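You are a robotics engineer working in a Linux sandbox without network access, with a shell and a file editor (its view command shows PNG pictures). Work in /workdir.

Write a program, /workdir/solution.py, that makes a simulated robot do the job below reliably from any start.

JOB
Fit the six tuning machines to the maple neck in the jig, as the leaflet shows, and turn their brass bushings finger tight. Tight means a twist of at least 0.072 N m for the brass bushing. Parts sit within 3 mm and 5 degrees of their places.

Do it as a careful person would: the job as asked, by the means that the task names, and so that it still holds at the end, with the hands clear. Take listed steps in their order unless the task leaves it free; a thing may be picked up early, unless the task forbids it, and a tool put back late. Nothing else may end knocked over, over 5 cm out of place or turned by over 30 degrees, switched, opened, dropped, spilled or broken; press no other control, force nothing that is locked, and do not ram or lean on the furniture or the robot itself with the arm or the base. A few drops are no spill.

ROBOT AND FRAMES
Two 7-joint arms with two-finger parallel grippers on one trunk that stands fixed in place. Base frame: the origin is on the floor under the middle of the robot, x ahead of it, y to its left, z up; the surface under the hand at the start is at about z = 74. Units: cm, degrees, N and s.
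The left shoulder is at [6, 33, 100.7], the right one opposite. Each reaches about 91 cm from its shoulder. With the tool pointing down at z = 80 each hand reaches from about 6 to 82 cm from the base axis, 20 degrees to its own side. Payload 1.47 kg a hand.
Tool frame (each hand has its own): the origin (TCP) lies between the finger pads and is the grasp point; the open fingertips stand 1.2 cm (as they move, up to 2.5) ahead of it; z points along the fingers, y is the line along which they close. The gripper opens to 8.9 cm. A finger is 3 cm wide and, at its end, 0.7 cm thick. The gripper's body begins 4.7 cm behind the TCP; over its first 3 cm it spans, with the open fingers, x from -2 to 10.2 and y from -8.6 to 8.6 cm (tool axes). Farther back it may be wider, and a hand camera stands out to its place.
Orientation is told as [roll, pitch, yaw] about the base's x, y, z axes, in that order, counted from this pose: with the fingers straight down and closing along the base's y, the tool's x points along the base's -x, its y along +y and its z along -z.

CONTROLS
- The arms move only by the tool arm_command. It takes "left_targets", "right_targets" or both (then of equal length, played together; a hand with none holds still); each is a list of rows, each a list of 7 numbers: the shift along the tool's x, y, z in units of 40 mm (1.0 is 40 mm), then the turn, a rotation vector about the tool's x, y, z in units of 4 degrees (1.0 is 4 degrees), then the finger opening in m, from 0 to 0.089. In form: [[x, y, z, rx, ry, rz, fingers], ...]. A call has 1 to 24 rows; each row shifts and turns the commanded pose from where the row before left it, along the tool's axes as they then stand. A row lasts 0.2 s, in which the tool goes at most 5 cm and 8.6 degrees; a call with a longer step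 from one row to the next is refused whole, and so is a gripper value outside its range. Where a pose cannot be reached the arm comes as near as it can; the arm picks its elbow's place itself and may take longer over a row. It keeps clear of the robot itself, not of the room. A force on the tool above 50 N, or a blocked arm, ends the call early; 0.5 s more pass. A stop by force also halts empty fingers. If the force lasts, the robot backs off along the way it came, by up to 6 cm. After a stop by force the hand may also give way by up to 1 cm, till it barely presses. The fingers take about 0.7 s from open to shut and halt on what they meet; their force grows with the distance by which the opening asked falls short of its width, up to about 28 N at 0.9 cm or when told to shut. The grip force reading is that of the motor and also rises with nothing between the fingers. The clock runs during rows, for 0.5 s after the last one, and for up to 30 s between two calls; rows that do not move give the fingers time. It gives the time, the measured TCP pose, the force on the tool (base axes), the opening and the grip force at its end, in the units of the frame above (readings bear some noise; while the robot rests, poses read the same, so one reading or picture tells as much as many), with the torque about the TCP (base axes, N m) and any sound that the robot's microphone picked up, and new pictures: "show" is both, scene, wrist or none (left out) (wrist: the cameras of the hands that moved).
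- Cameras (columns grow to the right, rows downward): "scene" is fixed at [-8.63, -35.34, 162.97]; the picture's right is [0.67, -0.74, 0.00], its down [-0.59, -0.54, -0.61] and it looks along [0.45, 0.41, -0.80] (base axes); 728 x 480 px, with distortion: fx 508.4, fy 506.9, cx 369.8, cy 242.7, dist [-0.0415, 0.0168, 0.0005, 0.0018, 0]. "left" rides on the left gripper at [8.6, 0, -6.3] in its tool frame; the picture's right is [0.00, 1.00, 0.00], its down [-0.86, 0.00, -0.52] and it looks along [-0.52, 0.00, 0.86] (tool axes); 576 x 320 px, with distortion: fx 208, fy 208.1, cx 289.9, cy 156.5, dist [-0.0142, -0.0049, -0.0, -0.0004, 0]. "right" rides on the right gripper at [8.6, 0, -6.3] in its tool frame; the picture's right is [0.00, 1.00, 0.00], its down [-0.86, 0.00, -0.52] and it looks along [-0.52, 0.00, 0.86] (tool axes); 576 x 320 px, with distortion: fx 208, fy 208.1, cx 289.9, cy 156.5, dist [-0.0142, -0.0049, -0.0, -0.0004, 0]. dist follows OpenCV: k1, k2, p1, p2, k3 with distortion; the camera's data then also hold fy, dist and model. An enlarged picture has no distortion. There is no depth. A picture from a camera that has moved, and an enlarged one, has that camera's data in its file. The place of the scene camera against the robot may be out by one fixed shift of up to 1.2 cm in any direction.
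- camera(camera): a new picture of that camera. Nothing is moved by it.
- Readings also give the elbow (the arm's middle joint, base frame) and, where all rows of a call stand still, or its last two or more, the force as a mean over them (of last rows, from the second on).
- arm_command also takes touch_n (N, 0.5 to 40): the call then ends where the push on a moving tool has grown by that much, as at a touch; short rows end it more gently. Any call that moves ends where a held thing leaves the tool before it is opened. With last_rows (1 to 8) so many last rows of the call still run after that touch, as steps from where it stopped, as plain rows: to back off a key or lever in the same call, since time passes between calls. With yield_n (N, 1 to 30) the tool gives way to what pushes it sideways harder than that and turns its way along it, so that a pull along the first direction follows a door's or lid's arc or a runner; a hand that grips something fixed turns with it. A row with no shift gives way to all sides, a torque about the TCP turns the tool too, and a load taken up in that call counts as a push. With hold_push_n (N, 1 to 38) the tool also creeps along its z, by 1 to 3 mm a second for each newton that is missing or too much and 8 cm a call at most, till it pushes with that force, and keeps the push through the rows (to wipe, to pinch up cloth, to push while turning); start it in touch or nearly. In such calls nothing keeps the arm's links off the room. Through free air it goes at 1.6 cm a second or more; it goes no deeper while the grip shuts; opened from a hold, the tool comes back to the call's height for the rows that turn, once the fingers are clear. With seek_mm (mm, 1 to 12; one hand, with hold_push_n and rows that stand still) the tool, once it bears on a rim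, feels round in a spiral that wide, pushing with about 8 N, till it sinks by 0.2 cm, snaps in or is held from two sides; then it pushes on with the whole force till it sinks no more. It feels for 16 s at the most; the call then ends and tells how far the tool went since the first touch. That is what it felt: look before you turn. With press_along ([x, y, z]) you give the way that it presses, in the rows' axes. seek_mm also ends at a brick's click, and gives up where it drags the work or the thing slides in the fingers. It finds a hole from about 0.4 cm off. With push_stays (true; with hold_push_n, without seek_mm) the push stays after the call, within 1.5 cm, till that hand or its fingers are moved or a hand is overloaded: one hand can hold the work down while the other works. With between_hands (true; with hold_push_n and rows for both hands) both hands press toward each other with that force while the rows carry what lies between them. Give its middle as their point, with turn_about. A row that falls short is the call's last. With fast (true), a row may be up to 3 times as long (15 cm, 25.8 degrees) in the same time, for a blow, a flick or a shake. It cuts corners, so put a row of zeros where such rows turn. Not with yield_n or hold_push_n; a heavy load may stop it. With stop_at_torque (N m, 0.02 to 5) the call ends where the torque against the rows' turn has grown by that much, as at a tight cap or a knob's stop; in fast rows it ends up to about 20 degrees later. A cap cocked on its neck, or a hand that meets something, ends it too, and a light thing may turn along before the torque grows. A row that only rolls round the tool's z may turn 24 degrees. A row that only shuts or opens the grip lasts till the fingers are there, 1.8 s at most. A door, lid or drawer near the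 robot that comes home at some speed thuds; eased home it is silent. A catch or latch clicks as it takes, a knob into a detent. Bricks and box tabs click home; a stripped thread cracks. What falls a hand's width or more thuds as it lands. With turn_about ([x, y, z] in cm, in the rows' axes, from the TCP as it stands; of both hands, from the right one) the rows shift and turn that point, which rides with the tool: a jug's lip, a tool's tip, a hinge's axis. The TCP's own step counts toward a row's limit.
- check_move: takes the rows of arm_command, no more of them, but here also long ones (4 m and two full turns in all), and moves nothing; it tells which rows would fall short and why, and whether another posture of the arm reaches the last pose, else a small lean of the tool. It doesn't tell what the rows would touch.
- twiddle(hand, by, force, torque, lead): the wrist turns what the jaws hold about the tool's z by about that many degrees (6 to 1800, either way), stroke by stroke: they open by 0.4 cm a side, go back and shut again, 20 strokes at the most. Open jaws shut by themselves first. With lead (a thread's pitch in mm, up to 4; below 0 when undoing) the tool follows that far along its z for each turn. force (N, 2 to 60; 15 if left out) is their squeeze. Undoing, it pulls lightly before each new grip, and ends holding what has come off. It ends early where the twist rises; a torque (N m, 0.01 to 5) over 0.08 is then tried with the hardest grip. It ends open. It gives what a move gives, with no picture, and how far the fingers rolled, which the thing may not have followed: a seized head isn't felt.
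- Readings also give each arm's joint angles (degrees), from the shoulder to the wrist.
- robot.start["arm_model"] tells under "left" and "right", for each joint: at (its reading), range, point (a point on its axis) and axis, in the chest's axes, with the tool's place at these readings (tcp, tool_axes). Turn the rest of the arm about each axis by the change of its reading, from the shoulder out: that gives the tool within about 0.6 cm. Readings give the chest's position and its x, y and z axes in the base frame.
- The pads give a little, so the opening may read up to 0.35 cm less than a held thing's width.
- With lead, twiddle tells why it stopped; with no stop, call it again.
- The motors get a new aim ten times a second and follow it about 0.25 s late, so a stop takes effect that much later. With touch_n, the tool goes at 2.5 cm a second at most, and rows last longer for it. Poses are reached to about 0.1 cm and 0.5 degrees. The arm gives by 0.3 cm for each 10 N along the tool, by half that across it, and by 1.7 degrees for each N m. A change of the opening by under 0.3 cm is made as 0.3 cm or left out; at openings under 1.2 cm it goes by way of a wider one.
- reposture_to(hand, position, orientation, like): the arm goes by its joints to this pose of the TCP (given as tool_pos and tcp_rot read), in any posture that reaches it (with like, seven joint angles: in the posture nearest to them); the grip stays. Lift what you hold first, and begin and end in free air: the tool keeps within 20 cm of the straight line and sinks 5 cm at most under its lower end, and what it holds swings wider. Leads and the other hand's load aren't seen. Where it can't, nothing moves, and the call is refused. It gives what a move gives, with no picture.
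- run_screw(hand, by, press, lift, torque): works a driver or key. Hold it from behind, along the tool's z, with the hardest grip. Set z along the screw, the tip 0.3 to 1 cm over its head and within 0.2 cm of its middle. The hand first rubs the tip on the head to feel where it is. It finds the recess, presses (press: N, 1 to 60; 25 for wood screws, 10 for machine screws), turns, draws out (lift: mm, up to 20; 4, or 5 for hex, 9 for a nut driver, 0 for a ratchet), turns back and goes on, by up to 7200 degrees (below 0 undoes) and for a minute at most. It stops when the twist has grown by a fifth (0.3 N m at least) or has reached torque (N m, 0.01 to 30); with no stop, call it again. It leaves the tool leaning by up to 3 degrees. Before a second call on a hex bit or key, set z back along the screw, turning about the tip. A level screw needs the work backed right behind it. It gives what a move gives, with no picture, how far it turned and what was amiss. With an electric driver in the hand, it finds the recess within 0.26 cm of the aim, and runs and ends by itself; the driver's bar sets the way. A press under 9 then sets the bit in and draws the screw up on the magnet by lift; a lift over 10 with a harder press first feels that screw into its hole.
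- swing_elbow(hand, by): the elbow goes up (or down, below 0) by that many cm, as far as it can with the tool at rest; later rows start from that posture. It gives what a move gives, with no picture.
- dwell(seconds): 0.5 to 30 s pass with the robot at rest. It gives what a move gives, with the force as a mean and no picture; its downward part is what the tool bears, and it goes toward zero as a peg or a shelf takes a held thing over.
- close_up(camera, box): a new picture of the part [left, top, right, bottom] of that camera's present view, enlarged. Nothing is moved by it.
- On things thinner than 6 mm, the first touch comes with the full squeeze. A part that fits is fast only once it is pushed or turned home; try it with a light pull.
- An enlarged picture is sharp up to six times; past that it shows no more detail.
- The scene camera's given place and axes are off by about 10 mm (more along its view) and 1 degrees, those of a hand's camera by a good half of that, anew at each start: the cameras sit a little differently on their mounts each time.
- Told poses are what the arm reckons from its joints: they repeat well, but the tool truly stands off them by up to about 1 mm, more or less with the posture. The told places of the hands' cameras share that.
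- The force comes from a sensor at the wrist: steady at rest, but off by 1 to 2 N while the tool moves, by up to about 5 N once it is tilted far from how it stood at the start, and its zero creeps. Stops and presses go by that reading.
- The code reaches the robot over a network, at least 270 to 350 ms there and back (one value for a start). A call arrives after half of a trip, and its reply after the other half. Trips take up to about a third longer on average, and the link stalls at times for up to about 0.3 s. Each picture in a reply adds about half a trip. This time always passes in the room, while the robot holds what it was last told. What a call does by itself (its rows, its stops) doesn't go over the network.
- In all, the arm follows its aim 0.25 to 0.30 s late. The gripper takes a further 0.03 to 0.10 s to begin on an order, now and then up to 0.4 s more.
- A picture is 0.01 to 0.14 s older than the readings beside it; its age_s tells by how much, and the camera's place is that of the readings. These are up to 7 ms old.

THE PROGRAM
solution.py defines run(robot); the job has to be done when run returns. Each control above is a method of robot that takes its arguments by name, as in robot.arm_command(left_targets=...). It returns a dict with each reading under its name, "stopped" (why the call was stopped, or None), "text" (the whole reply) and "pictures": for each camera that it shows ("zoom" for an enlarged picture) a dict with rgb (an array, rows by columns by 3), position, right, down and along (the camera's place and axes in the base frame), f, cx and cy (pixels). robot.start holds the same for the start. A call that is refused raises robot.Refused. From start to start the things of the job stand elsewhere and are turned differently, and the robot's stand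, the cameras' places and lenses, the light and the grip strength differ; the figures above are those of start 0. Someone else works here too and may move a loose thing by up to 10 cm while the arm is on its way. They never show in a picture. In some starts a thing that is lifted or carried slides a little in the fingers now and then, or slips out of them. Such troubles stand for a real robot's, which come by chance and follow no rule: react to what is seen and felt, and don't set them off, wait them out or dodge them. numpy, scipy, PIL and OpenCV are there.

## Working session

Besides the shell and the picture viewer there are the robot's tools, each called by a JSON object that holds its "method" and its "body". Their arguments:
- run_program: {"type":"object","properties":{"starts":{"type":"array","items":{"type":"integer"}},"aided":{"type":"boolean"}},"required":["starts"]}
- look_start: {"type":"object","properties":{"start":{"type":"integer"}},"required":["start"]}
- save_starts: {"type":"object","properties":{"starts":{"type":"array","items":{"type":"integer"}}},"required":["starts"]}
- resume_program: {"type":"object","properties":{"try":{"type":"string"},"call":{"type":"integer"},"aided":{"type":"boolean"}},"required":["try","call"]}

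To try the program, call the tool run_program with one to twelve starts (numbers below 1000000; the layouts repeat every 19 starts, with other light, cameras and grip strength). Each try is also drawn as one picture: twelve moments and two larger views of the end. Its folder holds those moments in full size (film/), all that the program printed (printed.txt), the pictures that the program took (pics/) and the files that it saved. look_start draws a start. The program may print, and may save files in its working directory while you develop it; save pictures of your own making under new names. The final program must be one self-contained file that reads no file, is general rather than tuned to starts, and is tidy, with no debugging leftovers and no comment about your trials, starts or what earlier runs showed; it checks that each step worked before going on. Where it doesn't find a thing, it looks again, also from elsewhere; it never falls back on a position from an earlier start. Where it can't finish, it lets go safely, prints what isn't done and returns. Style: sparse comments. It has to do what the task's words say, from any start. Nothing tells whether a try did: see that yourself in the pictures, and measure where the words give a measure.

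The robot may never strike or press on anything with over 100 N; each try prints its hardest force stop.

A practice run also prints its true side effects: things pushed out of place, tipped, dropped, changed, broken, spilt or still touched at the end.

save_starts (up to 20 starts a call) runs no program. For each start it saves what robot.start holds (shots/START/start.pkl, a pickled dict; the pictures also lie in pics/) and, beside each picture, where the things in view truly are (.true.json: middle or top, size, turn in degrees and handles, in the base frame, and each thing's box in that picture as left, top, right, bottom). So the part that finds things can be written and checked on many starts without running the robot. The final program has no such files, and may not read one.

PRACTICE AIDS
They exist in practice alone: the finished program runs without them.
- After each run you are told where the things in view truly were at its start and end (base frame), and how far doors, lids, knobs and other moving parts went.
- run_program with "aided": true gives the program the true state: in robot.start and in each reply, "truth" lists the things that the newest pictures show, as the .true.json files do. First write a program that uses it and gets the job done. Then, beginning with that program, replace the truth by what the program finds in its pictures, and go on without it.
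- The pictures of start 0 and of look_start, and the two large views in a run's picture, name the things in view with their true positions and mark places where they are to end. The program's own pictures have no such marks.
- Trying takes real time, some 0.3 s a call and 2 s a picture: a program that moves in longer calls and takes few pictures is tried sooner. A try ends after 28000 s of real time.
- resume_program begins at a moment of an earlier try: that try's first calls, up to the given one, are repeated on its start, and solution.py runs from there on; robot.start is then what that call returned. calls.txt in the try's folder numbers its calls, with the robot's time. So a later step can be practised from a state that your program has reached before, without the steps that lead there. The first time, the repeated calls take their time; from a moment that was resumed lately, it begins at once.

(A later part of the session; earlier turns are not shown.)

{"method": "run_program", "body": {"starts": [340,341,342,343,344,345,346,347,348,349,350,351]}}

```text
start 340: the program ran to its end; ended at 1597 s after 716 calls; force stops 0; side effects: none; picture: runs/041_start340/film.png
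truly, at the start (base frame, cm): maple neck middle [37.0, 29.2, 75.4], turned -93.0 degrees; tuning machine middle [50.5, -9.3, 75.9], turned 157.0 degrees; tuning machine middle [50.5, -23.6, 75.9], turned 68.0 degrees; tuning machine middle [35.1, -29.6, 75.9], turned -134.0 degrees; tuning machine middle [72.0, -11.3, 75.9], turned -155.0 degrees; tuning machine middle [58.0, -9.2, 75.9], turned 101.0 degrees; tuning machine middle [70.5, -25.5, 75.9], turned 79.0 degrees; brass bushing middle [46.1, 13.1, 74.7], turned -106.0 degrees; brass bushing middle [51.1, -14.9, 74.7], turned 52.0 degrees; brass bushing middle [32.8, -4.6, 74.7], turned 69.0 degrees; brass bushing middle [36.8, -24.1, 74.7], turned -101.0 degrees; brass bushing middle [63.5, -18.2, 74.7], turned -24.0 degrees; brass bushing middle [34.3, -14.7, 75.7], turned 110.0 degrees; small peg board middle [37.1, -13.6, 74.9], turned -87.0 degrees; leaflet middle [72.3, 16.0, 87.3], turned -86.0 degrees
truly, at the end (base frame, cm): maple neck middle [53.5, 24.6, 79.0], turned -90.0 degrees; tuning machine middle [57.1, 6.7, 78.3], turned -92.0 degrees; tuning machine middle [57.1, -0.9, 78.3], turned -92.0 degrees; tuning machine middle [49.9, 7.2, 78.3], turned 89.0 degrees; tuning machine middle [49.9, 3.4, 78.3], turned 88.0 degrees; tuning machine middle [57.1, 2.9, 78.3], turned -91.0 degrees; tuning machine middle [49.9, -0.3, 78.3], turned 88.0 degrees; brass bushing middle [51.4, -0.6, 78.9], turned -150.0 degrees; brass bushing middle [55.6, 7.0, 78.9], turned 47.0 degrees; brass bushing middle [55.6, 3.2, 78.9], turned -5.0 degrees; brass bushing middle [51.4, 3.2, 78.9], turned -93.0 degrees; brass bushing middle [55.6, -0.6, 78.9], turned -31.0 degrees; brass bushing middle [51.4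, 6.9, 78.9], turned 91.0 degrees; small peg board middle [37.1, -13.6, 74.9], turned -87.0 degrees
a tuning machine is not where it was; trying again

start 341: the program ran to its end; ended at 1511 s after 667 calls; force stops 0; side effects: none; picture: runs/041_start341/film.png
truly, at the start (base frame, cm): maple neck middle [35.5, 22.3, 75.4], turned 81.0 degrees; tuning machine middle [48.2, -15.1, 75.9], turned -99.0 degrees; tuning machine middle [58.1, -33.4, 75.9], turned -23.0 degrees; tuning machine middle [65.9, -16.6, 75.9], turned -1.0 degrees; tuning machine middle [55.1, -25.5, 75.9], turned -177.0 degrees; tuning machine middle [48.9, -38.7, 75.9], turned -124.0 degrees; tuning machine middle [45.3, -28.5, 75.9], turned 40.0 degrees; brass bushing middle [39.2, -30.6, 74.7], turned 82.0 degrees; brass bushing middle [47.7, -22.7, 74.7], turned -176.0 degrees; brass bushing middle [40.2, -12.0, 74.7], turned -92.0 degrees; brass bushing middle [35.9, -25.6, 74.7], turned -25.0 degrees; brass bushing middle [32.3, -12.1, 75.7], turned 169.0 degrees; brass bushing middle [62.0, -17.5, 74.7], turned -117.0 degrees; small peg board middle [32.3, -15.2, 74.9], turned -103.0 degrees; leaflet middle [66.7, 11.0, 87.3], turned -85.0 degrees
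truly, at the end (base frame, cm): maple neck middle [48.5, 19.6, 79.0], turned -90.0 degrees; tuning machine middle [52.1, 1.7, 78.3], turned -90.0 degrees; tuning machine middle [44.9, -1.6, 78.3], turned 90.0 degrees; tuning machine middle [52.1, -2.1, 78.3], turned -90.0 degrees; tuning machine middle [52.1, -5.9, 78.3], turned -90.0 degrees; tuning machine middle [44.9, -5.4, 78.3], turned 90.0 degrees; tuning machine middle [44.9, 2.2, 78.3], turned 90.0 degrees; brass bushing middle [46.4, 2.0, 78.9], turned 91.0 degrees; brass bushing middle [50.6, -5.6, 78.9], turned -175.0 degrees; brass bushing middle [46.4, -5.6, 78.9], turned -116.0 degrees; brass bushing middle [46.4, -1.9, 78.9], turned -27.0 degrees; brass bushing middle [50.6, 2.0, 78.9], turned 139.0 degrees; brass bushing middle [50.6, -1.8, 78.9], turned -113.0 degrees; small peg board middle [32.3, -15.2, 74.9], turned -103.0 degrees; leaflet middle [66.7, 11.0, 87.3], turned -85.0 degrees

start 342: the program ran to its end; ended at 1497 s after 695 calls; force stops 0; side effects: none; picture: runs/041_start342/film.png
truly, at the start (base frame, cm): maple neck middle [30.7, 23.9, 75.4], turned -93.0 degrees; tuning machine middle [38.6, -10.4, 75.9], turned 80.0 degrees; tuning machine middle [23.8, -32.4, 75.9], turned 95.0 degrees; tuning machine middle [66.8, -18.4, 75.9], turned 140.0 degrees; tuning machine middle [54.3, -31.7, 75.9], turned -34.0 degrees; tuning machine middle [57.4, -8.9, 75.9], turned 169.0 degrees; tuning machine middle [50.5, -15.1, 75.9], turned 114.0 degrees; brass bushing middle [42.7, -33.1, 74.7], turned 171.0 degrees; brass bushing middle [41.7, -16.6, 74.7], turned -98.0 degrees; brass bushing middle [22.4, -4.9, 74.7], turned -60.0 degrees; brass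 bushing middle [42.1, -27.1, 74.7], turned 109.0 degrees; brass bushing middle [23.0, 13.6, 74.7], turned 94.0 degrees; brass bushing middle [42.1, -20.3, 74.7], turned -83.0 degrees; small peg board middle [28.5, -16.0, 74.9], turned -90.0 degrees; leaflet middle [63.5, 23.2, 87.3], turned -88.0 degrees
truly, at the end (base frame, cm): maple neck middle [43.5, 24.7, 79.0], turned -90.0 degrees; tuning machine middle [47.1, 6.7, 78.3], turned -92.0 degrees; tuning machine middle [39.9, -0.4, 78.3], turned 88.0 degrees; tuning machine middle [39.9, 7.3, 78.3], turned 89.0 degrees; tuning machine middle [39.9, 3.5, 78.3], turned 88.0 degrees; tuning machine middle [47.1, 2.9, 78.3], turned -91.0 degrees; tuning machine middle [47.1, -0.9, 78.3], turned -90.0 degrees; brass bushing middle [41.4, 3.2, 78.9], turned 176.0 degrees; brass bushing middle [45.6, 7.0, 78.9], turned -108.0 degrees; brass bushing middle [45.6, 3.2, 78.9], turned -101.0 degrees; brass bushing middle [41.4, 7.0, 78.9], turned 120.0 degrees; brass bushing middle [45.6, -0.6, 78.9], turned 31.0 degrees; brass bushing middle [41.4, -0.6, 78.9], turned 117.0 degrees; small peg board middle [28.5, -16.0, 74.9], turned -90.0 degrees; leaflet middle [63.5, 23.2, 87.3], turned -88.0 degrees
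a tuning machine has moved; trying again
a tuning machine is not where it was; trying again
the bushing slipped out of the fingers; trying again

start 343: the program ran to its end; ended at 1413 s after 671 calls; force stops 0; side effects: none; picture: runs/041_start343/film.png
truly, at the start (base frame, cm): maple neck middle [38.5, 40.4, 75.4], turned -87.0 degrees; tuning machine middle [40.9, -22.5, 75.9], turned 135.0 degrees; tuning machine middle [47.7, -7.8, 75.9], turned 154.0 degrees; tuning machine middle [73.7, -2.0, 75.9], turned 45.0 degrees; tuning machine middle [54.7, 2.6, 75.9], turned -129.0 degrees; tuning machine middle [40.3, 6.8, 75.9], turned 21.0 degrees; tuning machine middle [60.8, -7.2, 75.9], turned -173.0 degrees; brass bushing middle [45.5, 24.2, 74.7], turned -14.0 degrees; brass bushing middle [73.8, -14.1, 74.7], turned 145.0 degrees; brass bushing middle [48.5, -2.0, 74.7], turned 24.0 degrees; brass bushing middle [66.0, -7.8, 74.7], turned 111.0 degrees; brass bushing middle [34.2, -18.9, 74.7], turned 17.0 degrees; brass bushing middle [46.9, -17.1, 74.7], turned -85.0 degrees; leaflet middle [71.7, 27.0, 87.3], turned -87.0 degrees; small peg board middle [38.5, -6.0, 74.9], turned -90.0 degrees
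truly, at the end (base frame, cm): maple neck middle [53.5, 34.7, 79.0], turned -90.0 degrees; tuning machine middle [49.9, 13.5, 78.3], turned 87.0 degrees; tuning machine middle [49.9, 17.3, 78.3], turned 87.0 degrees; tuning machine middle [49.9, 9.7, 78.3], turned 88.0 degrees; tuning machine middle [57.1, 16.7, 78.3], turned -91.0 degrees; tuning machine middle [57.1, 12.9, 78.3], turned -92.0 degrees; tuning machine middle [57.1, 9.1, 78.3], turned -92.0 degrees; brass bushing middle [51.4, 9.4, 78.9], turned -125.0 degrees; brass bushing middle [51.4, 17.0, 78.9], turned 147.0 degrees; brass bushing middle [55.6, 17.0, 78.9], turned -1.0 degrees; brass bushing middle [55.6, 13.2, 78.9], turned 104.0 degrees; brass bushing middle [51.4, 13.2, 78.9], turned -7.0 degrees; brass bushing middle [55.6, 9.4, 78.9], turned -90.0 degrees; small peg board middle [38.5, -6.0, 74.9], turned -90.0 degrees; leaflet middle [71.7, 27.0, 87.3], turned -87.0 degrees
the tuning machine is not down in its pocket; trying again

start 344: the program ran to its end; ended at 1401 s after 631 calls; force stops 0; side effects: none; picture: runs/041_start344/film.png
truly, at the start (base frame, cm): maple neck middle [36.6, 26.5, 75.4], turned -94.0 degrees; tuning machine middle [51.0, -10.6, 75.9], turned 14.0 degrees; tuning machine middle [53.7, -2.2, 75.9], turned 138.0 degrees; tuning machine middle [49.9, -24.6, 75.9], turned -47.0 degrees; tuning machine middle [67.0, -8.9, 75.9], turned 16.0 degrees; tuning machine middle [37.1, -27.3, 75.9], turned 98.0 degrees; tuning machine middle [43.1, -10.5, 75.9], turned -131.0 degrees; brass bushing middle [30.4, -24.2, 74.7], turned 126.0 degrees; brass bushing middle [37.4, -5.5, 75.7], turned -46.0 degrees; brass bushing middle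 [26.9, 14.7, 74.7], turned -63.0 degrees; brass bushing middle [38.7, -21.5, 74.7], turned -87.0 degrees; brass bushing middle [26.0, 9.5, 74.7], turned -59.0 degrees; brass bushing middle [44.1, -25.7, 74.7], turned -63.0 degrees; small peg board middle [34.1, -11.3, 74.9], turned -86.0 degrees; leaflet middle [69.1, 17.9, 87.3], turned -91.0 degrees
truly, at the end (base frame, cm): maple neck middle [48.5, 29.6, 79.0], turned -90.0 degrees; tuning machine middle [52.1, 7.9, 78.3], turned -91.0 degrees; tuning machine middle [52.1, 11.7, 78.3], turned -92.0 degrees; tuning machine middle [44.9, 8.4, 78.3], turned 89.0 degrees; tuning machine middle [44.9, 12.3, 78.3], turned 88.0 degrees; tuning machine middle [44.9, 4.7, 78.3], turned 87.0 degrees; tuning machine middle [52.1, 4.1, 78.3], turned -90.0 degrees; brass bushing middle [46.4, 4.4, 78.9], turned 126.0 degrees; brass bushing middle [50.6, 4.4, 78.9], turned -75.0 degrees; brass bushing middle [50.6, 8.2, 78.9], turned -118.0 degrees; brass bushing middle [46.4, 12.0, 78.9], turned -91.0 degrees; brass bushing middle [50.6, 12.0, 78.9], turned -98.0 degrees; brass bushing middle [46.4, 8.2, 78.9], turned -55.0 degrees; small peg board middle [34.1, -11.3, 74.9], turned -86.0 degrees; leaflet middle [69.1, 17.9, 87.3], turned -91.0 degrees
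a tuning machine is not where it was; trying again
a bushing has moved; trying again
a bushing is not where it was; trying again

start 345: the program ran to its end; ended at 1587 s after 720 calls; force stops 0; side effects: none; picture: runs/041_start345/film.png
truly, at the start (base frame, cm): maple neck middle [52.6, 40.3, 75.4], turned 85.0 degrees; tuning machine middle [66.5, -23.1, 75.9], turned -107.0 degrees; tuning machine middle [49.4, -32.0, 75.9], turned -119.0 degrees; tuning machine middle [76.4, -14.6, 75.9], turned 57.0 degrees; tuning machine middle [77.4, -31.1, 75.9], turned -115.0 degrees; tuning machine middle [63.4, -8.6, 75.9], turned 125.0 degrees; tuning machine middle [85.5, -11.0, 75.9], turned 93.0 degrees; brass bushing middle [50.8, 1.6, 74.7], turned 15.0 degrees; brass bushing middle [55.5, -23.0, 74.6], turned -14.0 degrees; brass bushing middle [42.9, -24.7, 74.7], turned 61.0 degrees; brass bushing middle [44.8, -5.9, 74.7], turned -124.0 degrees; brass bushing middle [57.8, -14.2, 74.7], turned 95.0 degrees; brass bushing middle [57.7, -18.3, 74.7], turned -127.0 degrees; small peg board middle [49.4, -16.5, 74.9], turned -86.0 degrees; leaflet middle [83.6, 16.1, 87.3], turned -87.0 degrees
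truly, at the end (base frame, cm): maple neck middle [63.5, 24.6, 79.0], turned -90.0 degrees; tuning machine middle [59.9, 7.2, 78.3], turned 90.0 degrees; tuning machine middle [59.9, -0.4, 78.3], turned 90.0 degrees; tuning machine middle [67.1, 2.9, 78.3], turned -91.0 degrees; tuning machine middle [59.9, 3.5, 78.3], turned 90.0 degrees; tuning machine middle [67.1, 6.7, 78.3], turned -92.0 degrees; tuning machine middle [67.1, -0.9, 78.3], turned -90.0 degrees; brass bushing middle [65.6, 7.0, 78.9], turned -1.0 degrees; brass bushing middle [61.4, -0.7, 78.9], turned 93.0 degrees; brass bushing middle [61.4, 3.2, 78.9], turned 81.0 degrees; brass bushing middle [65.6, -0.7, 78.9], turned -159.0 degrees; brass bushing middle [65.6, 3.2, 78.9], turned 77.0 degrees; brass bushing middle [61.4, 6.9, 78.9], turned -129.0 degrees; small peg board middle [49.4, -16.5, 74.9], turned -86.0 degrees
the bushing slipped out of the fingers; trying again

start 346: the program ran to its end; ended at 1369 s after 631 calls; force stops 0; side effects: none; picture: runs/041_start346/film.png
truly, at the start (base frame, cm): maple neck middle [41.9, 26.7, 75.4], turned -93.0 degrees; tuning machine middle [52.3, -21.2, 75.9], turned 176.0 degrees; tuning machine middle [51.8, -29.9, 75.9], turned -130.0 degrees; tuning machine middle [69.9, -27.7, 75.9], turned 68.0 degrees; tuning machine middle [42.1, -28.9, 75.9], turned 147.0 degrees; tuning machine middle [64.9, -17.1, 75.9], turned 86.0 degrees; tuning machine middle [52.3, -8.4, 75.9], turned 174.0 degrees; brass bushing middle [37.6, -14.9, 74.7], turned -112.0 degrees; brass bushing middle [58.2, -17.0, 74.7], turned 155.0 degrees; brass bushing middle [51.8, -13.7, 74.7], turned -123.0 degrees; brass bushing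 middle [50.9, 12.7, 74.7], turned 80.0 degrees; brass bushing middle [37.4, -6.5, 74.7], turned 40.0 degrees; brass bushing middle [72.1, -18.0, 74.7], turned -172.0 degrees; small peg board middle [43.5, -16.0, 74.9], turned -90.0 degrees; leaflet middle [77.6, 10.4, 87.3], turned -87.0 degrees
truly, at the end (base frame, cm): maple neck middle [58.5, 24.7, 79.0], turned -90.0 degrees; tuning machine middle [62.1, -0.9, 78.3], turned -91.0 degrees; tuning machine middle [54.9, 3.5, 78.3], turned 87.0 degrees; tuning machine middle [54.9, 7.3, 78.3], turned 88.0 degrees; tuning machine middle [54.9, -0.3, 78.3], turned 87.0 degrees; tuning machine middle [62.1, 2.9, 78.3], turned -91.0 degrees; tuning machine middle [62.1, 6.7, 78.3], turned -93.0 degrees; brass bushing middle [56.4, 3.2, 78.9], turned -138.0 degrees; brass bushing middle [60.6, 3.2, 78.9], turned 134.0 degrees; brass bushing middle [60.6, 7.0, 78.9], turned -137.0 degrees; brass bushing middle [56.4, -0.6, 78.9], turned 44.0 degrees; brass bushing middle [60.6, -0.6, 78.9], turned 1.0 degrees; brass bushing middle [56.4, 7.0, 78.9], turned 177.0 degrees; small peg board middle [43.5, -16.0, 74.9], turned -90.0 degrees

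start 347: the program ran to its end; ended at 1404 s after 648 calls; force stops 0; side effects: none; picture: runs/041_start347/film.png
truly, at the start (base frame, cm): maple neck middle [33.4, 26.3, 75.4], turned -85.0 degrees; tuning machine middle [42.1, -14.8, 75.9], turned -48.0 degrees; tuning machine middle [35.1, -31.1, 75.9], turned 154.0 degrees; tuning machine middle [43.5, -31.1, 75.9], turned -98.0 degrees; tuning machine middle [60.9, -12.4, 75.9], turned 10.0 degrees; tuning machine middle [51.8, -13.0, 75.9], turned -68.0 degrees; tuning machine middle [44.1, -7.8, 75.9], turned 109.0 degrees; brass bushing middle [59.0, -25.8, 74.7], turned 73.0 degrees; brass bushing middle [38.7, -23.4, 74.7], turned 5.0 degrees; brass bushing middle [42.6, -19.8, 74.7], turned -178.0 degrees; brass bushing middle [30.3, -22.2, 74.7], turned 42.0 degrees; brass bushing middle [52.9, -5.9, 74.7], turned 167.0 degrees; brass bushing middle [30.3, -9.0, 75.7], turned 97.0 degrees; small peg board middle [33.7, -10.4, 74.9], turned -90.0 degrees; leaflet middle [68.9, 14.3, 87.3], turned -93.0 degrees
truly, at the end (base frame, cm): maple neck middle [48.5, 24.6, 79.0], turned -90.0 degrees; tuning machine middle [52.1, -0.9, 78.3], turned -91.0 degrees; tuning machine middle [44.9, -0.4, 78.3], turned 90.0 degrees; tuning machine middle [44.9, 3.5, 78.3], turned 87.0 degrees; tuning machine middle [44.9, 7.3, 78.3], turned 87.0 degrees; tuning machine middle [52.1, 2.9, 78.3], turned -93.0 degrees; tuning machine middle [52.1, 6.7, 78.3], turned -91.0 degrees; brass bushing middle [46.4, 3.2, 78.9], turned 72.0 degrees; brass bushing middle [46.4, 7.0, 78.9], turned 0.0 degrees; brass bushing middle [50.6, -0.6, 78.9], turned 170.0 degrees; brass bushing middle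 [46.4, -0.6, 78.9], turned 32.0 degrees; brass bushing middle [50.6, 7.0, 78.9], turned 150.0 degrees; brass bushing middle [50.6, 3.2, 78.9], turned 56.0 degrees; small peg board middle [33.7, -10.4, 74.9], turned -90.0 degrees; leaflet middle [68.9, 14.3, 87.3], turned -93.0 degrees
a tuning machine has moved; trying again
a tuning machine is not where it was; trying again
the tuning machine slipped out of the fingers; trying again

start 348: the program ran to its end; ended at 1810 s after 762 calls; force stops 0; side effects: none; picture: runs/041_start348/film.png
truly, at the start (base frame, cm): maple neck middle [31.6, 26.6, 75.4], turned 80.0 degrees; tuning machine middle [45.8, -20.3, 75.9], turned 82.0 degrees; tuning machine middle [44.7, -31.7, 75.9], turned 117.0 degrees; tuning machine middle [41.7, -41.0, 75.9], turned -154.0 degrees; tuning machine middle [27.9, -39.5, 75.9], turned 148.0 degrees; tuning machine middle [61.9, -28.6, 75.9], turned -13.0 degrees; tuning machine middle [53.6, -34.7, 75.9], turned 101.0 degrees; brass bushing middle [57.5, -22.7, 74.7], turned 27.0 degrees; brass bushing middle [32.7, -7.6, 74.7], turned -35.0 degrees; brass bushing middle [53.6, -24.4, 74.7], turned -117.0 degrees; brass bushing middle [42.0, -25.2, 74.7], turned 55.0 degrees; brass bushing middle [26.3, -24.0, 75.7], turned -108.0 degrees; brass bushing middle [28.5, -12.8, 74.7], turned 82.0 degrees; leaflet middle [62.3, 5.2, 87.3], turned -90.0 degrees; small peg board middle [26.1, -27.7, 74.9], turned -90.0 degrees
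truly, at the end (base frame, cm): maple neck middle [43.5, 14.6, 79.0], turned -90.0 degrees; tuning machine middle [47.1, -3.3, 78.3], turned -92.0 degrees; tuning machine middle [47.1, -7.1, 78.3], turned -91.0 degrees; tuning machine middle [39.9, -2.7, 78.3], turned 89.0 degrees; tuning machine middle [39.9, -6.5, 78.3], turned 90.0 degrees; tuning machine middle [39.9, -10.4, 78.3], turned 89.0 degrees; tuning machine middle [47.1, -10.9, 78.3], turned -90.0 degrees; brass bushing middle [41.4, -6.8, 78.9], turned 15.0 degrees; brass bushing middle [45.6, -3.0, 78.9], turned -74.0 degrees; brass bushing middle [41.4, -3.0, 78.9], turned -118.0 degrees; brass bushing middle [45.6, -10.6, 78.9], turned 45.0 degrees; brass bushing middle [41.4, -10.6, 78.9], turned -138.0 degrees; brass bushing middle [45.6, -6.8, 78.9], turned 46.0 degrees; small peg board middle [26.1, -27.7, 74.9], turned -90.0 degrees; leaflet middle [62.3, 5.2, 87.3], turned -90.0 degrees
a tuning machine has moved; trying again
a tuning machine is not where it was; trying again

start 349: the program ran to its end; ended at 1587 s after 728 calls; force stops 0; side effects: none; picture: runs/041_start349/film.png
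truly, at the start (base frame, cm): maple neck middle [31.5, 42.8, 75.4], turned 88.0 degrees; tuning machine middle [42.2, -1.4, 75.9], turned -119.0 degrees; tuning machine middle [62.3, -16.6, 75.9], turned 2.0 degrees; tuning machine middle [46.7, -9.3, 75.9], turned -1.0 degrees; tuning machine middle [52.2, -1.4, 75.9], turned -93.0 degrees; tuning machine middle [55.8, -16.2, 75.9], turned -56.0 degrees; tuning machine middle [60.8, -4.5, 75.9], turned 65.0 degrees; brass bushing middle [49.8, 3.3, 74.7], turned -178.0 degrees; brass bushing middle [38.8, -20.8, 74.7], turned 108.0 degrees; brass bushing middle [46.2, -16.7, 74.7], turned -77.0 degrees; brass bushing middle [28.4, -15.4, 74.7], turned 99.0 degrees; brass bushing middle [53.2, 3.5, 74.7], turned -147.0 degrees; brass bushing middle [40.6, 23.5, 74.7], turned 156.0 degrees; small peg board middle [33.5, -6.0, 74.9], turned -90.0 degrees; leaflet middle [67.5, 21.9, 87.3], turned -86.0 degrees
truly, at the end (base frame, cm): maple neck middle [48.5, 34.6, 79.0], turned -90.0 degrees; tuning machine middle [52.1, 12.9, 78.3], turned -93.0 degrees; tuning machine middle [44.9, 9.7, 78.3], turned 88.0 degrees; tuning machine middle [44.9, 17.3, 78.3], turned 87.0 degrees; tuning machine middle [52.1, 16.7, 78.3], turned -90.0 degrees; tuning machine middle [44.9, 13.5, 78.3], turned 90.0 degrees; tuning machine middle [52.1, 9.1, 78.3], turned -93.0 degrees; brass bushing middle [50.6, 17.0, 78.9], turned 169.0 degrees; brass bushing middle [46.4, 9.4, 78.9], turned 104.0 degrees; brass bushing middle [50.6, 9.4, 78.9], turned -93.0 degrees; brass bushing middle [46.4, 17.0, 78.9], turned 73.0 degrees; brass bushing middle [50.6, 13.2, 78.9], turned -167.0 degrees; brass bushing middle [46.4, 13.2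, 78.9], turned 122.0 degrees; small peg board middle [33.5, -6.0, 74.9], turned -90.0 degrees; leaflet middle [67.5, 21.9, 87.3], turned -86.0 degrees
the tuning machine slipped out of the fingers; trying again
the tuning machine slipped out of the fingers; trying again

start 350: the program ran to its end; ended at 1253 s after 602 calls; force stops 0; side effects: none; picture: runs/041_start350/film.png
truly, at the start (base frame, cm): maple neck middle [32.6, 39.8, 75.4], turned -85.0 degrees; tuning machine middle [50.6, 0.5, 75.9], turned 163.0 degrees; tuning machine middle [34.1, 4.3, 75.9], turned -93.0 degrees; tuning machine middle [55.2, -19.5, 75.9], turned 113.0 degrees; tuning machine middle [64.1, -2.9, 75.9], turned -168.0 degrees; tuning machine middle [38.0, -21.8, 75.9], turned -118.0 degrees; tuning machine middle [29.1, -19.3, 75.9], turned 27.0 degrees; brass bushing middle [44.7, -14.0, 74.7], turned 69.0 degrees; brass bushing middle [50.7, -10.2, 74.7], turned -156.0 degrees; brass bushing middle [43.4, -4.1, 74.7], turned 2.0 degrees; brass bushing middle [40.1, 7.5, 74.7], turned 33.0 degrees; brass bushing middle [48.4, -17.0, 74.7], turned -97.0 degrees; brass bushing middle [53.9, -5.1, 74.7], turned 69.0 degrees; small peg board middle [33.5, -6.0, 74.9], turned -90.0 degrees; leaflet middle [68.6, 28.1, 87.3], turned -89.0 degrees
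truly, at the end (base frame, cm): maple neck middle [48.5, 34.6, 79.0], turned -90.0 degrees; tuning machine middle [52.1, 16.7, 78.3], turned -92.0 degrees; tuning machine middle [52.1, 12.9, 78.3], turned -92.0 degrees; tuning machine middle [52.1, 9.1, 78.3], turned -91.0 degrees; tuning machine middle [44.9, 9.7, 78.3], turned 87.0 degrees; tuning machine middle [44.9, 17.3, 78.3], turned 88.0 degrees; tuning machine middle [44.9, 13.5, 78.3], turned 87.0 degrees; brass bushing middle [46.4, 13.2, 78.9], turned 61.0 degrees; brass bushing middle [46.4, 17.0, 78.9], turned -167.0 degrees; brass bushing middle [50.6, 13.2, 78.9], turned -15.0 degrees; brass bushing middle [50.6, 17.0, 78.9], turned -1.0 degrees; brass bushing middle [46.4, 9.4, 78.9], turned -106.0 degrees; brass bushing middle [50.6, 9.4, 78.9], turned 46.0 degrees; small peg board middle [33.5, -6.0, 74.9], turned -90.0 degrees; leaflet middle [68.6, 28.1, 87.3], turned -89.0 degrees

start 351: the program ran to its end; ended at 1742 s after 878 calls; force stops 0; side effects: none; picture: runs/041_start351/film.png
truly, at the start (base frame, cm): maple neck middle [27.6, 31.8, 75.4], turned -92.0 degrees; tuning machine middle [38.2, -11.0, 75.9], turned 173.0 degrees; tuning machine middle [36.1, -23.3, 75.9], turned 179.0 degrees; tuning machine middle [42.8, -21.4, 75.9], turned 32.0 degrees; tuning machine middle [42.8, 0.1, 75.9], turned 78.0 degrees; tuning machine middle [49.8, -9.0, 75.9], turned 84.0 degrees; tuning machine middle [50.4, 3.6, 75.9], turned -128.0 degrees; brass bushing middle [36.2, 30.1, 74.7], turned -81.0 degrees; brass bushing middle [66.4, -1.9, 74.7], turned -155.0 degrees; brass bushing middle [56.1, -9.7, 74.7], turned 85.0 degrees; brass bushing middle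 [52.1, -13.5, 74.7], turned -47.0 degrees; brass bushing middle [36.2, 0.4, 74.7], turned 124.0 degrees; brass bushing middle [42.8, -8.5, 74.7], turned 107.0 degrees; leaflet middle [64.5, 23.0, 87.3], turned -90.0 degrees; small peg board middle [28.5, -6.0, 74.9], turned -90.0 degrees
truly, at the end (base frame, cm): maple neck middle [43.5, 34.6, 79.0], turned -90.0 degrees; tuning machine middle [39.9, 17.3, 78.3], turned 88.0 degrees; tuning machine middle [39.9, 9.7, 78.3], turned 87.0 degrees; tuning machine middle [39.9, 13.5, 78.3], turned 87.0 degrees; tuning machine middle [47.1, 12.9, 78.3], turned -93.0 degrees; tuning machine middle [47.1, 9.1, 78.3], turned -90.0 degrees; tuning machine middle [47.1, 16.7, 78.3], turned -92.0 degrees; brass bushing middle [45.6, 13.2, 78.9], turned -135.0 degrees; brass bushing middle [41.4, 13.2, 78.9], turned -150.0 degrees; brass bushing middle [41.4, 17.0, 78.9], turned 90.0 degrees; brass bushing middle [41.4, 9.4, 78.9], turned -48.0 degrees; brass bushing middle [45.6, 17.0, 78.9], turned 107.0 degrees; brass bushing middle [45.6, 9.4, 78.9], turned 95.0 degrees; small peg board middle [28.5, -6.0, 74.9], turned -90.0 degrees; leaflet middle [64.5, 23.0, 87.3], turned -90.0 degrees
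```

```bash
cd /workdir && cat dev/tw.py && ls runs/041_start351 && head -c 1500 runs/041_start351/calls.txt && tail -n 12 runs/041_start351/calls.txt | cut -c1-300
```

```text
import re,glob,sys,numpy as np
fin=[]
for f in sorted(glob.glob(f'runs/{sys.argv[1]}_start*/log.txt')):
    L=open(f).read().split('\n'); cur=None; out=[]
    for l in L:
        if 'STEP fit_bushing' in l: cur=[]; out.append(cur)
        elif 'STEP' in l: cur=None
        elif cur is not None and (' mv ' in l or 'fit sight_bushing' in l): cur.append(l)
    row=[]
    for c in out:
        idx=[j for j,l in enumerate(c) if 'sight_bushing' in l]
        if len(idx)<2: continue
        R=[]
        for l in c[idx[0]:idx[-1]]:
            m=re.search(r'mv . \[(.*?)\] \[(.*?)\].* w ([\d.]+) F (\[.*?\]) M (\[.*?\]) miss',l)
            if m: R.append((float(m[2].split()[0]),float(m[3]),float(m[5].split(',')[2][:-1])))
        R=np.array(R); shut=np.where(R[:,1]<1.6)[0]; last=shut[-1]; first=last
        while R[first-1,1]<1.6: first-=1
        opens=R[(R[:,1]>2)][-6:,2]
        true=np.mean(R[last-1:last+1,2])-np.mean(opens)
        fin.append(true); row.append('%d/%d:%.3f'%(len(R),last-first,true))
    print(f.split('/')[1],*row)
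print(len(fin),np.mean(fin),np.std(fin),np.min(fin),np.max(fin))
calls.txt
film
film.png
pics
printed.txt
solution.py
1 8.1 s arm_command
2 9.6 s arm_command
3 11.1 s reposture_to
4 13.4 s arm_command
5 15.2 s reposture_to
6 20.3 s arm_command
7 25.9 s arm_command
8 26.2 s close_up
9 29.0 s arm_command
10 29.3 s close_up
11 32.2 s arm_command
12 32.6 s close_up
13 38.5 s arm_command
14 40.4 s arm_command
15 40.8 s close_up
16 42.7 s arm_command
17 43.0 s close_up
18 45.5 s arm_command
19 45.9 s close_up
20 48.0 s arm_command
21 49.1 s arm_command
22 51.9 s arm_command
23 53.2 s arm_command
24 56.7 s arm_command
25 57.1 s close_up
26 61.8 s arm_command
27 64.3 s reposture_to
28 70.0 s arm_command
29 71.5 s arm_command
30 71.9 s close_up
31 75.4 s arm_command
32 75.8 s close_up
33 78.5 s arm_command
34 78.8 s close_up
35 85.3 s arm_command
36 85.7 s close_up
37 87.7 s arm_command
38 88.1 s close_up
39 94.0 s arm_command
40 97.5 s arm_command
41 97.8 s close_up
42 99.9 s arm_command
43 101.0 s arm_command
44 103.9 s arm_command
45 105.2 s arm_command
46 107.8 s arm_command
47 108.2 s close_up
48 119.3 s arm_command
49 122.2 s arm_command
50 122.5 s close_up
51 125.5 s arm_command
52 125.8 s close_up
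53 127.8 s arm_command
54 128.1 s close_up
55 131.9 s arm_command
56 132.2 s close_up
57 134.7 s arm_command
58 135.0 s close_up
59 138.8 s arm_command
60 139.1 s close_up
61 142.1 s arm_command
62 142.4 s close_up
63 145.4 s arm_command
64 145.7 s close_up
65 150.3 s arm_command
66 156.3 s arm_command
67 156.6 s close_up
68 160.0 s arm_command
69 160.3 s close_up
70 162.3 s arm_command
71 162.7 s c867 1720.7 s arm_command
868 1722.3 s arm_command
869 1723.9 s arm_command
870 1725.6 s arm_command
871 1727.1 s arm_command
872 1728.6 s arm_command
873 1729.9 s arm_command
874 1731.2 s arm_command
875 1731.5 s close_up
876 1738.2 s arm_command
877 1739.9 s arm_command
878 1741.8 s arm_command
```

View /workdir/runs/041_start351/film.png

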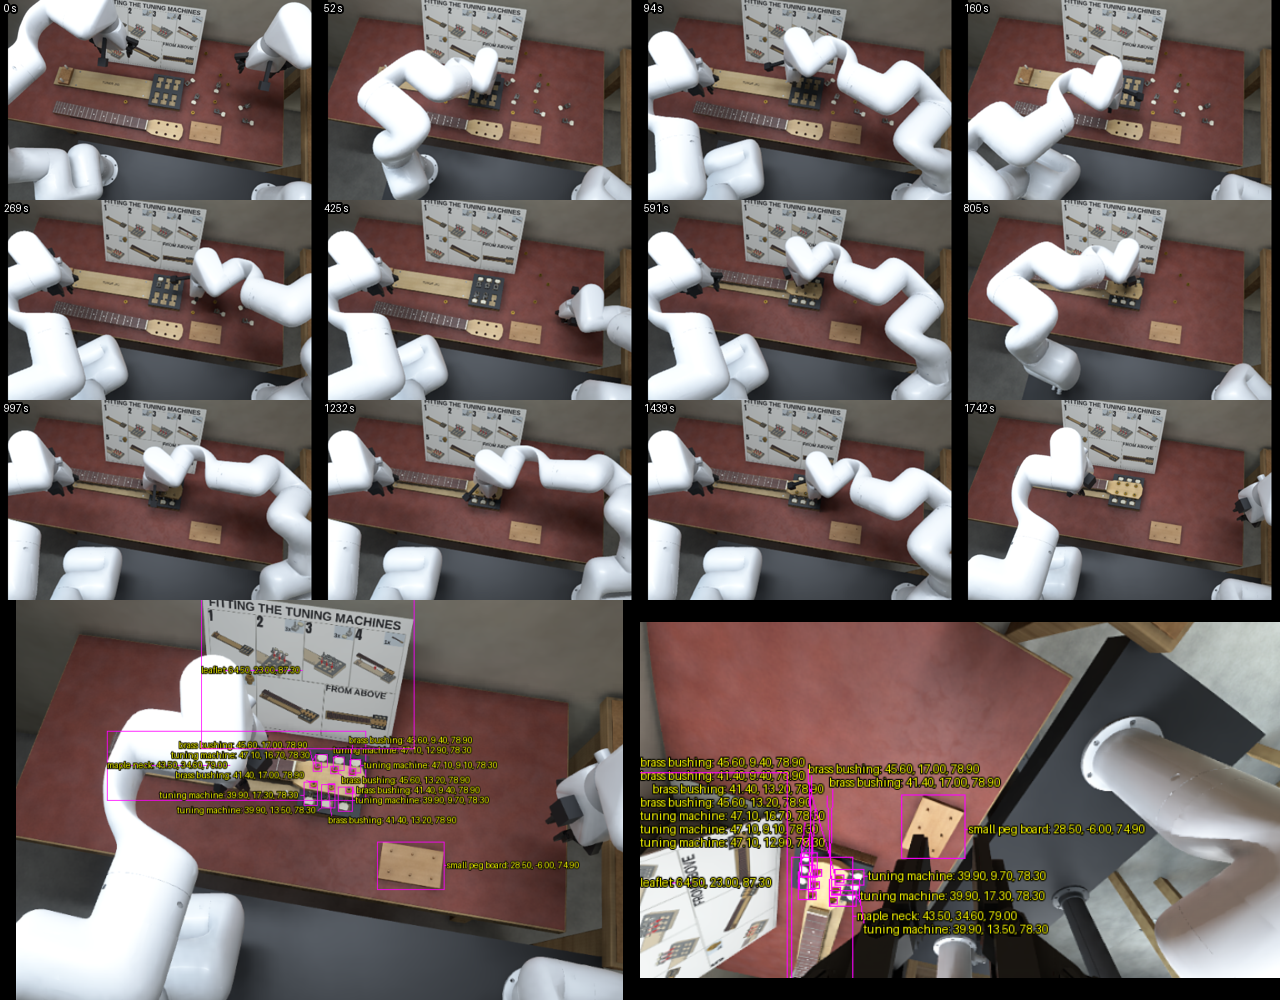

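```bash
cd /workdir && cat src/a_base.py src/b_shapes.py src/d_jig.py src/e_room.py src/g_neck.py
```

```text
"""Fit six tuning machines to a guitar neck in its jig and turn their bushings finger tight.

Lengths are in cm and angles in degrees. Poses are 4 x 4 matrices in the base frame.
"""
import collections
import contextlib
import itertools

import cv2
import numpy as np
from numpy.linalg import inv, norm
from scipy import ndimage
from scipy.spatial import ConvexHull
from scipy.spatial.transform import Rotation

TABLE = 74.0
UP = np.array([0.0, 0.0, 1.0])
FINGERS_DOWN = np.diag([-1.0, 1.0, -1.0, 1.0])


class Trouble(Exception):
    """A step did not work out."""


class NoWay(Trouble):
    """An arm cannot get to where it is wanted."""


class Stuck(Exception):
    """The job cannot go on."""


# ---------------------------------------------------------------- poses

def shift(x, y=0.0, z=0.0):
    T = np.eye(4)
    T[:3, 3] = x if np.ndim(x) else (x, y, z)
    return T


def turn(x, y=0.0, z=0.0):
    T = np.eye(4)
    T[:3, :3] = cv2.Rodrigues(np.radians(np.array(x if np.ndim(x) else (x, y, z), float)))[0]
    return T


def yawed(angle):
    return turn(0, 0, angle)


def nudge(six):
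    return shift(six[:3]) @ turn(six[3:6])


def carry(T, points):
    return np.asarray(points, float) @ T[:3, :3].T + T[:3, 3]


def spot(T):
    return T[:3, 3].copy()


def attitude(T):
    return shift(-T[:3, 3]) @ T


def rotvec(T):
    return Rotation.from_matrix(T[:3, :3]).as_rotvec(degrees=True)


def unit(v):
    return v / np.maximum(norm(v, axis=-1, keepdims=True), 1e-9)


def bearing(v):
    return float(np.degrees(np.arctan2(v[1], v[0])))


def heading(angle):
    return np.array([np.cos(np.radians(angle)), np.sin(np.radians(angle)), 0.0])


def wrap(angle, period=360.0):
    return (angle + period / 2) % period - period / 2


def tilt(T):
    return float(np.degrees(np.arccos(np.clip(T[2, 2], -1, 1))))


def swing(a, b):
    """The shortest turn that takes direction a to direction b."""
    axis = np.cross(a, b)
    return turn(unit(axis) * np.degrees(np.arctan2(norm(axis), np.dot(a, b))))


def grid(*axes):
    return np.array(list(itertools.product(*axes)), float)


def tool_pose(point, yaw, pitch=0.0):
    """A positive pitch raises the camera's side of the hand."""
    return shift(point) @ yawed(yaw) @ turn(0, pitch, 0) @ FINGERS_DOWN


# ---------------------------------------------------------------- shapes of the things

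def at_height(outline, z):
    return np.c_[outline, np.full(len(outline), z)]


def ring(radius, z, n=20):
    angles = np.arange(n) * 2 * np.pi / n
    return at_height(radius * np.c_[np.cos(angles), np.sin(angles)], z)


def prism(outline, low, high):
    return np.vstack([at_height(outline[:, :2], low), at_height(outline[:, :2], high)])


def mirrored(half):
    half = np.array(half, float)
    return np.vstack([half, half[::-1] * (-1, 1)])


def rectangle(x0, x1, y0, y1):
    return np.array([[x0, y0], [x1, y0], [x1, y1], [x0, y1]], float)


# Jig: origin on the table under the middle of the pockets, x toward the leaflet, y toward the heel.
FLOOR, CHAMFER, PLATE_TOP, BED = 2.4, 2.88, 3.0, 3.6
PLATE = rectangle(-7.5, 7.5, -7.0, 6.8)
POSTS = [(side * 2.1, y) for side in (1, -1) for y in (3.8, 0.0, -3.8)]
POCKET = np.array([[-1.04, -1.045], [1.44, -1.045], [1.44, -0.848], [2.107, -0.848], [2.107, -1.697],
                   [4.245, -1.697], [4.245, 0.893], [2.107, 0.893], [2.107, 0.044], [1.44, 0.044],
                   [1.44, 1.045], [-1.04, 1.045]])
POCKETS = [POCKET * np.sign(x) + (x, y) for x, y in POSTS]
SEATS = [shift(x, y, FLOOR) @ yawed(-90 * np.sign(x)) for x, y in POSTS]
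JIG = [prism(PLATE, 0, PLATE_TOP), prism(rectangle(-4.6, 4.6, 6, 51), 0, 1.2),
       prism(rectangle(-4.3, 4.3, 43, 50), 0, BED), prism(rectangle(-3.8, 3.8, 46.1, 47.3), 0, 7.7)]

# Leaflet: origin under the middle of its lower edge, x toward its back.
SHEET = np.array([[0, -21, 0], [0, 21, 0], [13.4, 21, 26.5], [13.4, -21, 26.5]], float)
LEAFLET = [np.vstack([SHEET, at_height(rectangle(13.4, 19.3, -21, 21), 0), SHEET + (0.6, 0, 0)])]

# Tuning machine: origin under the post, y toward the key.
POST_TOP = 3.8
CASE = mirrored([[0.665, -0.91], [0.9, -0.675], [0.9, 1.055], [0.665, 1.29]])
KEY_OUTLINE = mirrored([[0.52, 2.29], [1.095, 2.87], [1.02, 3.72], [0.78, 3.97]]) + (0.39, 0)
KEY = np.vstack([prism(KEY_OUTLINE, 0.44, 0.7),
                 prism((KEY_OUTLINE - (0.39, 3.2)) * 0.88 + (0.39, 3.2), 0.29, 0.85)])
CHROME = [np.vstack([prism(CASE, 0, 1.2), prism(CASE * 1.08, 0.1, 1.1)]),
          prism(ring(0.3, 0, 10), 1.2, POST_TOP),
          ring(0.22, 0, 8)[:, [0, 2, 1]].repeat(2, 0) + np.tile([[0.39, 1.3, 0.6], [0.39, 2.3, 0.6]], (8, 1))]

# Bushing: origin in the end of the shank, z toward the hexagon, x toward one of its corners.
FLANGE_FOOT, FLANGE_TOP, BUSHING_TOP, FLATS, PITCH = 0.84, 1.0, 1.5, 1.2, 0.1
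HEXAGON = ring(0.697, BUSHING_TOP, 6)
BRASS = [prism(ring(0.43, 0), 0, FLANGE_FOOT), prism(ring(0.777, 0, 28), FLANGE_FOOT, FLANGE_TOP),
         prism(HEXAGON, FLANGE_TOP, BUSHING_TOP)]

# Neck: origin under the middle of the holes, y toward the heel.
HEAD_TOP, BOARD_TOP, NECK_END, BALANCE = 1.4, 2.5, 49.8, 23.3
HEAD = mirrored([[1.4, -6.89], [3.6, -5.79], [3.3, 5.79], [2.27, 8.11]])
BOARD = mirrored([[2.15, 8.4], [2.7, NECK_END]])
HOLE = ring(0.537, HEAD_TOP, 10)
NECK = [prism(HEAD, 0, HEAD_TOP), prism(BOARD * (1.02, 1), 0, BOARD_TOP + 0.2)]

PEG_BOARD = 1.0

# The hand behind its fingers, as (low corner, high corner) in the tool frame.
HAND = np.array([[(-2.2, -5.3, -8), (2.2, 5.3, -4.7)], [(-4, -5.3, -16), (4, 5.3, -7.2)],
                 [(-6, -2.2, -12), (-2, 2.2, -7.4)], [(7.6, -2.4, -9.6), (10.8, 2.4, -5.6)],
                 [(8, -2.4, -9.6), (12.2, 2.4, -6.8)], [(3, -1.5, -13), (9, 1.5, -8)],
                 [(-4.6, -4.6, -30), (4.6, 4.6, -14)]], float)

# ---------------------------------------------------------------- the jig

POCKET_MARKS = np.vstack([marks_on(at_height(p, FLOOR), RED_INSIDE, 0.35, 0.3) for p in POCKETS])
PLATE_MARKS = marks_on(at_height(PLATE, CHAMFER), RED_OUTSIDE, 0.4, 0.5)


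def jig_marks(eye):
    """A pocket's floor ends at the foot of a wall that faces the camera, else at the top of the wall."""
    marks = POCKET_MARKS.copy()
    facing = (unit(eye - marks[:, :3]) * marks[:, 6:9]).sum(1)
    marks[facing < 0, 2] = CHAMFER
    rim = PLATE_MARKS[((eye - PLATE_MARKS[:, :3]) * PLATE_MARKS[:, 6:9]).sum(1) > 0]
    return np.vstack([marks[(facing > 0) | (facing < -0.15)], rim])


def draw_jig(stamp, T):
    def outline(points):
        return carry(T, at_height(points, 0))

    pattern = 1 - stamp.fill(outline(PLATE))
    for pocket in POCKETS:
        stamp.fill(outline(pocket), 1.0, pattern)
    return pattern, stamp.fill(outline(PLATE * 1.12))


def find_jig(view, around, radius):
    chart = Chart(shift(around[0], around[1], TABLE + 2.7), (-radius, radius), (-radius, radius), 0.2)
    score, T = best_match(view, chart, np.log(view.rgb[..., 0] + 15), draw_jig, np.arange(-16, 17, 4), 11.4)
    return score, None if T is None else shift(0, 0, -2.7) @ T


# ---------------------------------------------------------------- the room

class Solid:
    """A convex obstacle, with the distance to keep from it."""

    def __init__(self, points, margin=0.0):
        hull = ConvexHull(points)
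        self.corners, self.margin = points[hull.vertices], margin
        planes = np.unique(hull.equations.round(4), axis=0)
        self.normals, self.offsets = planes[:, :3], planes[:, 3]

    def distance(self, points):
        return (points @ self.normals.T + self.offsets).max(-1)

    def hides(self, points, eye, margin=0.0):
        """Which points lie in the solid or behind it."""
        rate = (points - eye) @ self.normals.T + 1e-9
        crossing = (margin - eye @ self.normals.T - self.offsets) / rate
        enter = np.where(rate < 0, crossing, 0).max(-1)
        return enter < np.where(rate > 0, crossing, 1).min(-1).clip(max=1)


def solids_of(shape, T, margin=0.0):
    return [Solid(carry(T, points), margin) for points in shape]


def clearance(poses, boxes, solids):
    """For each tool pose, how far at least the boxes that ride on it stay from the solids."""
    poses = np.asarray(poses)
    axes, places = poses[:, :3, :3], poses[:, :3, 3]
    middle, half = boxes.mean(1), (boxes[:, 1] - boxes[:, 0]) / 2
    least = np.full(len(poses), 9.0)
    for solid in solids:
        local = (solid.corners - places[:, None]) @ axes
        by_box = np.maximum(boxes[:, 0] - local.max(1)[:, None], local.min(1)[:, None] - boxes[:, 1]).max(-1)
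        normals = solid.normals @ axes
        offsets = places @ solid.normals.T + solid.offsets
        by_solid = (normals @ middle.T - abs(normals) @ half.T + offsets[..., None]).max(1)
        least = np.minimum(least, np.maximum(by_box, by_solid).min(1) - solid.margin)
    return least


def table_colour(view, jig):
    """The chroma of the table, which is the reddest thing around the jig."""
    points = carry(jig, at_height(grid(np.arange(-20, 8, 0.5), np.arange(-30, 25, 0.5)), 0))
    colours = chroma(view.sample(points[None], blur(view.rgb, 1)))[0][view.shows(points, 0.8)]
    return np.median(colours[colours[:, 0] < np.percentile(colours[:, 0], 15) + 0.15], 0)


def tint(view, smooth=0.8):
    """The picture's chroma, counted from the table's."""
    return chroma(blur(view.rgb, smooth)) - view.eye.table


def like_table(tints):
    return (tints[..., 0] < 0.3) & (abs(tints[..., 1]) < 0.2)


def find_table(views, jig):
    """The table's edges in the jig's frame: (near, far, right, left)."""
    chart = Chart(jig, (-45, 50), (-90, 110), 0.5)
    bare = sum(view.shows(chart.points, 1.0) & like_table(view.sample(chart.points, tint(view))) for view in views)
    labels, _ = ndimage.label(ndimage.binary_opening(bare > 0, iterations=3))
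    sizes = np.bincount(labels.ravel())
    sizes[0] = 0
    cells = chart.local[(sizes > 0.1 * sizes.max())[labels]]
    return tuple(np.percentile(cells[:, :2], [0.3, 99.7], axis=0).T.ravel())


SHEET_MARKS = marks_on(SHEET, LIGHT_INSIDE, 1.2, 1.0)
SHEET_MARKS = SHEET_MARKS[SHEET_MARKS[:, 2] < 14]


def find_leaflet(views, jig):
    """The pose behind the jig at which the sheet's border is lightest against what lies outside it."""
    places = grid(np.arange(5, 22, 0.7), np.arange(-25, 45, 0.8), [0])
    plate = Solid(carry(jig, JIG[0]))
    best = (0.0, None)
    for angle in np.arange(-15, 16, 2.5):
        score = 0
        for view in views:
            light = np.log(blur(view.rgb[..., 2], 0.7) + 20).astype(np.float32)
            inner, outer = (carry(jig, places[:, None] + carry(yawed(angle), SHEET_MARKS[::2, :3]
                                                               + side * SHEET_MARKS[::2, 6:9])) for side in (0.5, -0.7))
            seen = view.shows(inner, 0.8) & ~plate.hides(outer, spot(view.camera))
            score = score + (np.clip(view.sample(inner, light) - view.sample(outer, light), -0.3, 0.6) * seen).sum(1)
        if score.max() > best[0]:
            best = (score.max(), jig @ shift(places[score.argmax()]) @ yawed(angle))
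    return best


class Room:
    """What is known of the table and the things on it."""

    def __init__(self):
        self.jig = self.leaflet = self.neck = self.edges = None
        self.parts, self.clutter, self.columns = [], [], []

    def furniture(self):
        """The jig, and the leaflet and the wall with room to spare."""
        if self.jig is None:
            return []
        solids = solids_of(JIG, self.jig)
        if self.leaflet is not None:
            solids += solids_of(LEAFLET, self.leaflet, 1.0)
        if self.edges is not None:
            far = self.edges[1]
            solids += solids_of([prism(rectangle(far, far + 50, -200, 200), -50, 150)], self.jig)
        return solids

    def solids(self, but=None):
        things = [thing for thing in self.parts + [self.neck] if thing is not None and thing is not but]
        return self.furniture() + self.columns + self.clutter + [solid for thing in things for solid in thing.solids]

    def screens(self, point):
        """The large things that may hide the point from one side."""
        solids = self.furniture() + (self.neck.solids if self.neck else [])
        return [solid for solid in solids if not solid.hides(point, point + 50 * UP, 0.05)]

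    def fitted(self, kind=None):
        return [part for part in self.parts if part.place is not None and kind in (None, part.kind)]

    def loose(self, kind=None, score=0.0):
        return [part for part in self.parts if part.place is None and kind in (None, part.kind) and part.score >= score]

    def table(self):
        return solids_of([prism(rectangle(-200, 200, -200, 200), -5, 0)], self.jig, -0.2)

    def lowered(self, shape, T):
        """Where a thing at that pose comes to if it goes straight down, onto the table or the jig."""
        boxes = np.array([[points.min(0), points.max(0)] for points in shape])
        poses = np.array([shift(0, 0, -z) @ T for z in np.linspace(0, foot(shape, T) - self.jig[2, 3], 40)])
        blocked = clearance(poses, boxes, solids_of(JIG[:3], self.jig)) < -0.1
        return poses[blocked.argmax() if blocked.any() else -1]

    def inside(self, points):
        """How far points lie within the table's edges."""
        near, far, right, left = self.edges
        x, y, _ = np.moveaxis(carry(inv(self.jig), points), -1, 0)
        return np.min([x - near, far - x, y - right, left - y], 0)


# ---------------------------------------------------------------- finding the neck

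HOLE_MARKS = np.vstack([marks_on(HOLE + (x, y, 0), DARK_INSIDE, 0.3) for x, y in POSTS])
HEAD_MARKS = marks_on(at_height(HEAD, HEAD_TOP - 0.05), LIGHT_INSIDE, 0.3, 0.4)
HEAD_MARKS = HEAD_MARKS[HEAD_MARKS[:, 1] < 7.5]
BOARD_MARKS = marks_on(at_height(BOARD, BOARD_TOP), ANY_EDGE, 0.5, 0.4)
BOARD_MARKS = BOARD_MARKS[BOARD_MARKS[:, 1] > 9]


class Neck:
    name = "neck"
    shape = NECK
    anchor = middle = np.array([0, BALANCE, BOARD_TOP])
    opening, widths = 6.4, (4.3, 5.1)

    @staticmethod
    def marks(eye):
        """The head's outline counts only where no side wall shows below it."""
        back = ((eye - HEAD_MARKS[:, :3]) * HEAD_MARKS[:, 6:9]).sum(1) > 0
        return np.vstack([HOLE_MARKS, HEAD_MARKS[back], BOARD_MARKS])


def draw_neck(stamp, T):
    def outline(points):
        return carry(T @ shift(0, -21.5, 0), at_height(points, 0))

    pattern = stamp.fill(outline(BOARD), 0.6, stamp.fill(outline(HEAD)))
    return pattern, cv2.dilate((pattern > 0).astype(np.float32), np.ones((7, 7)))


def find_neck(view, room):
    """Where the neck lies on the table, if it is in view: (score, pose)."""
    near, far, right, left = room.edges
    chart = Chart(room.jig @ shift(0, 0, 2), (near - 4, far), (right, left), 0.5)
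    tints = np.clip(tint(view)[..., 0], 0, 0.6)
    score, T = best_match(view, chart, tints, draw_neck, np.arange(0, 360, 4), 31, room.furniture())
    return score, None if T is None else T @ shift(0, -21.5, -2)
```

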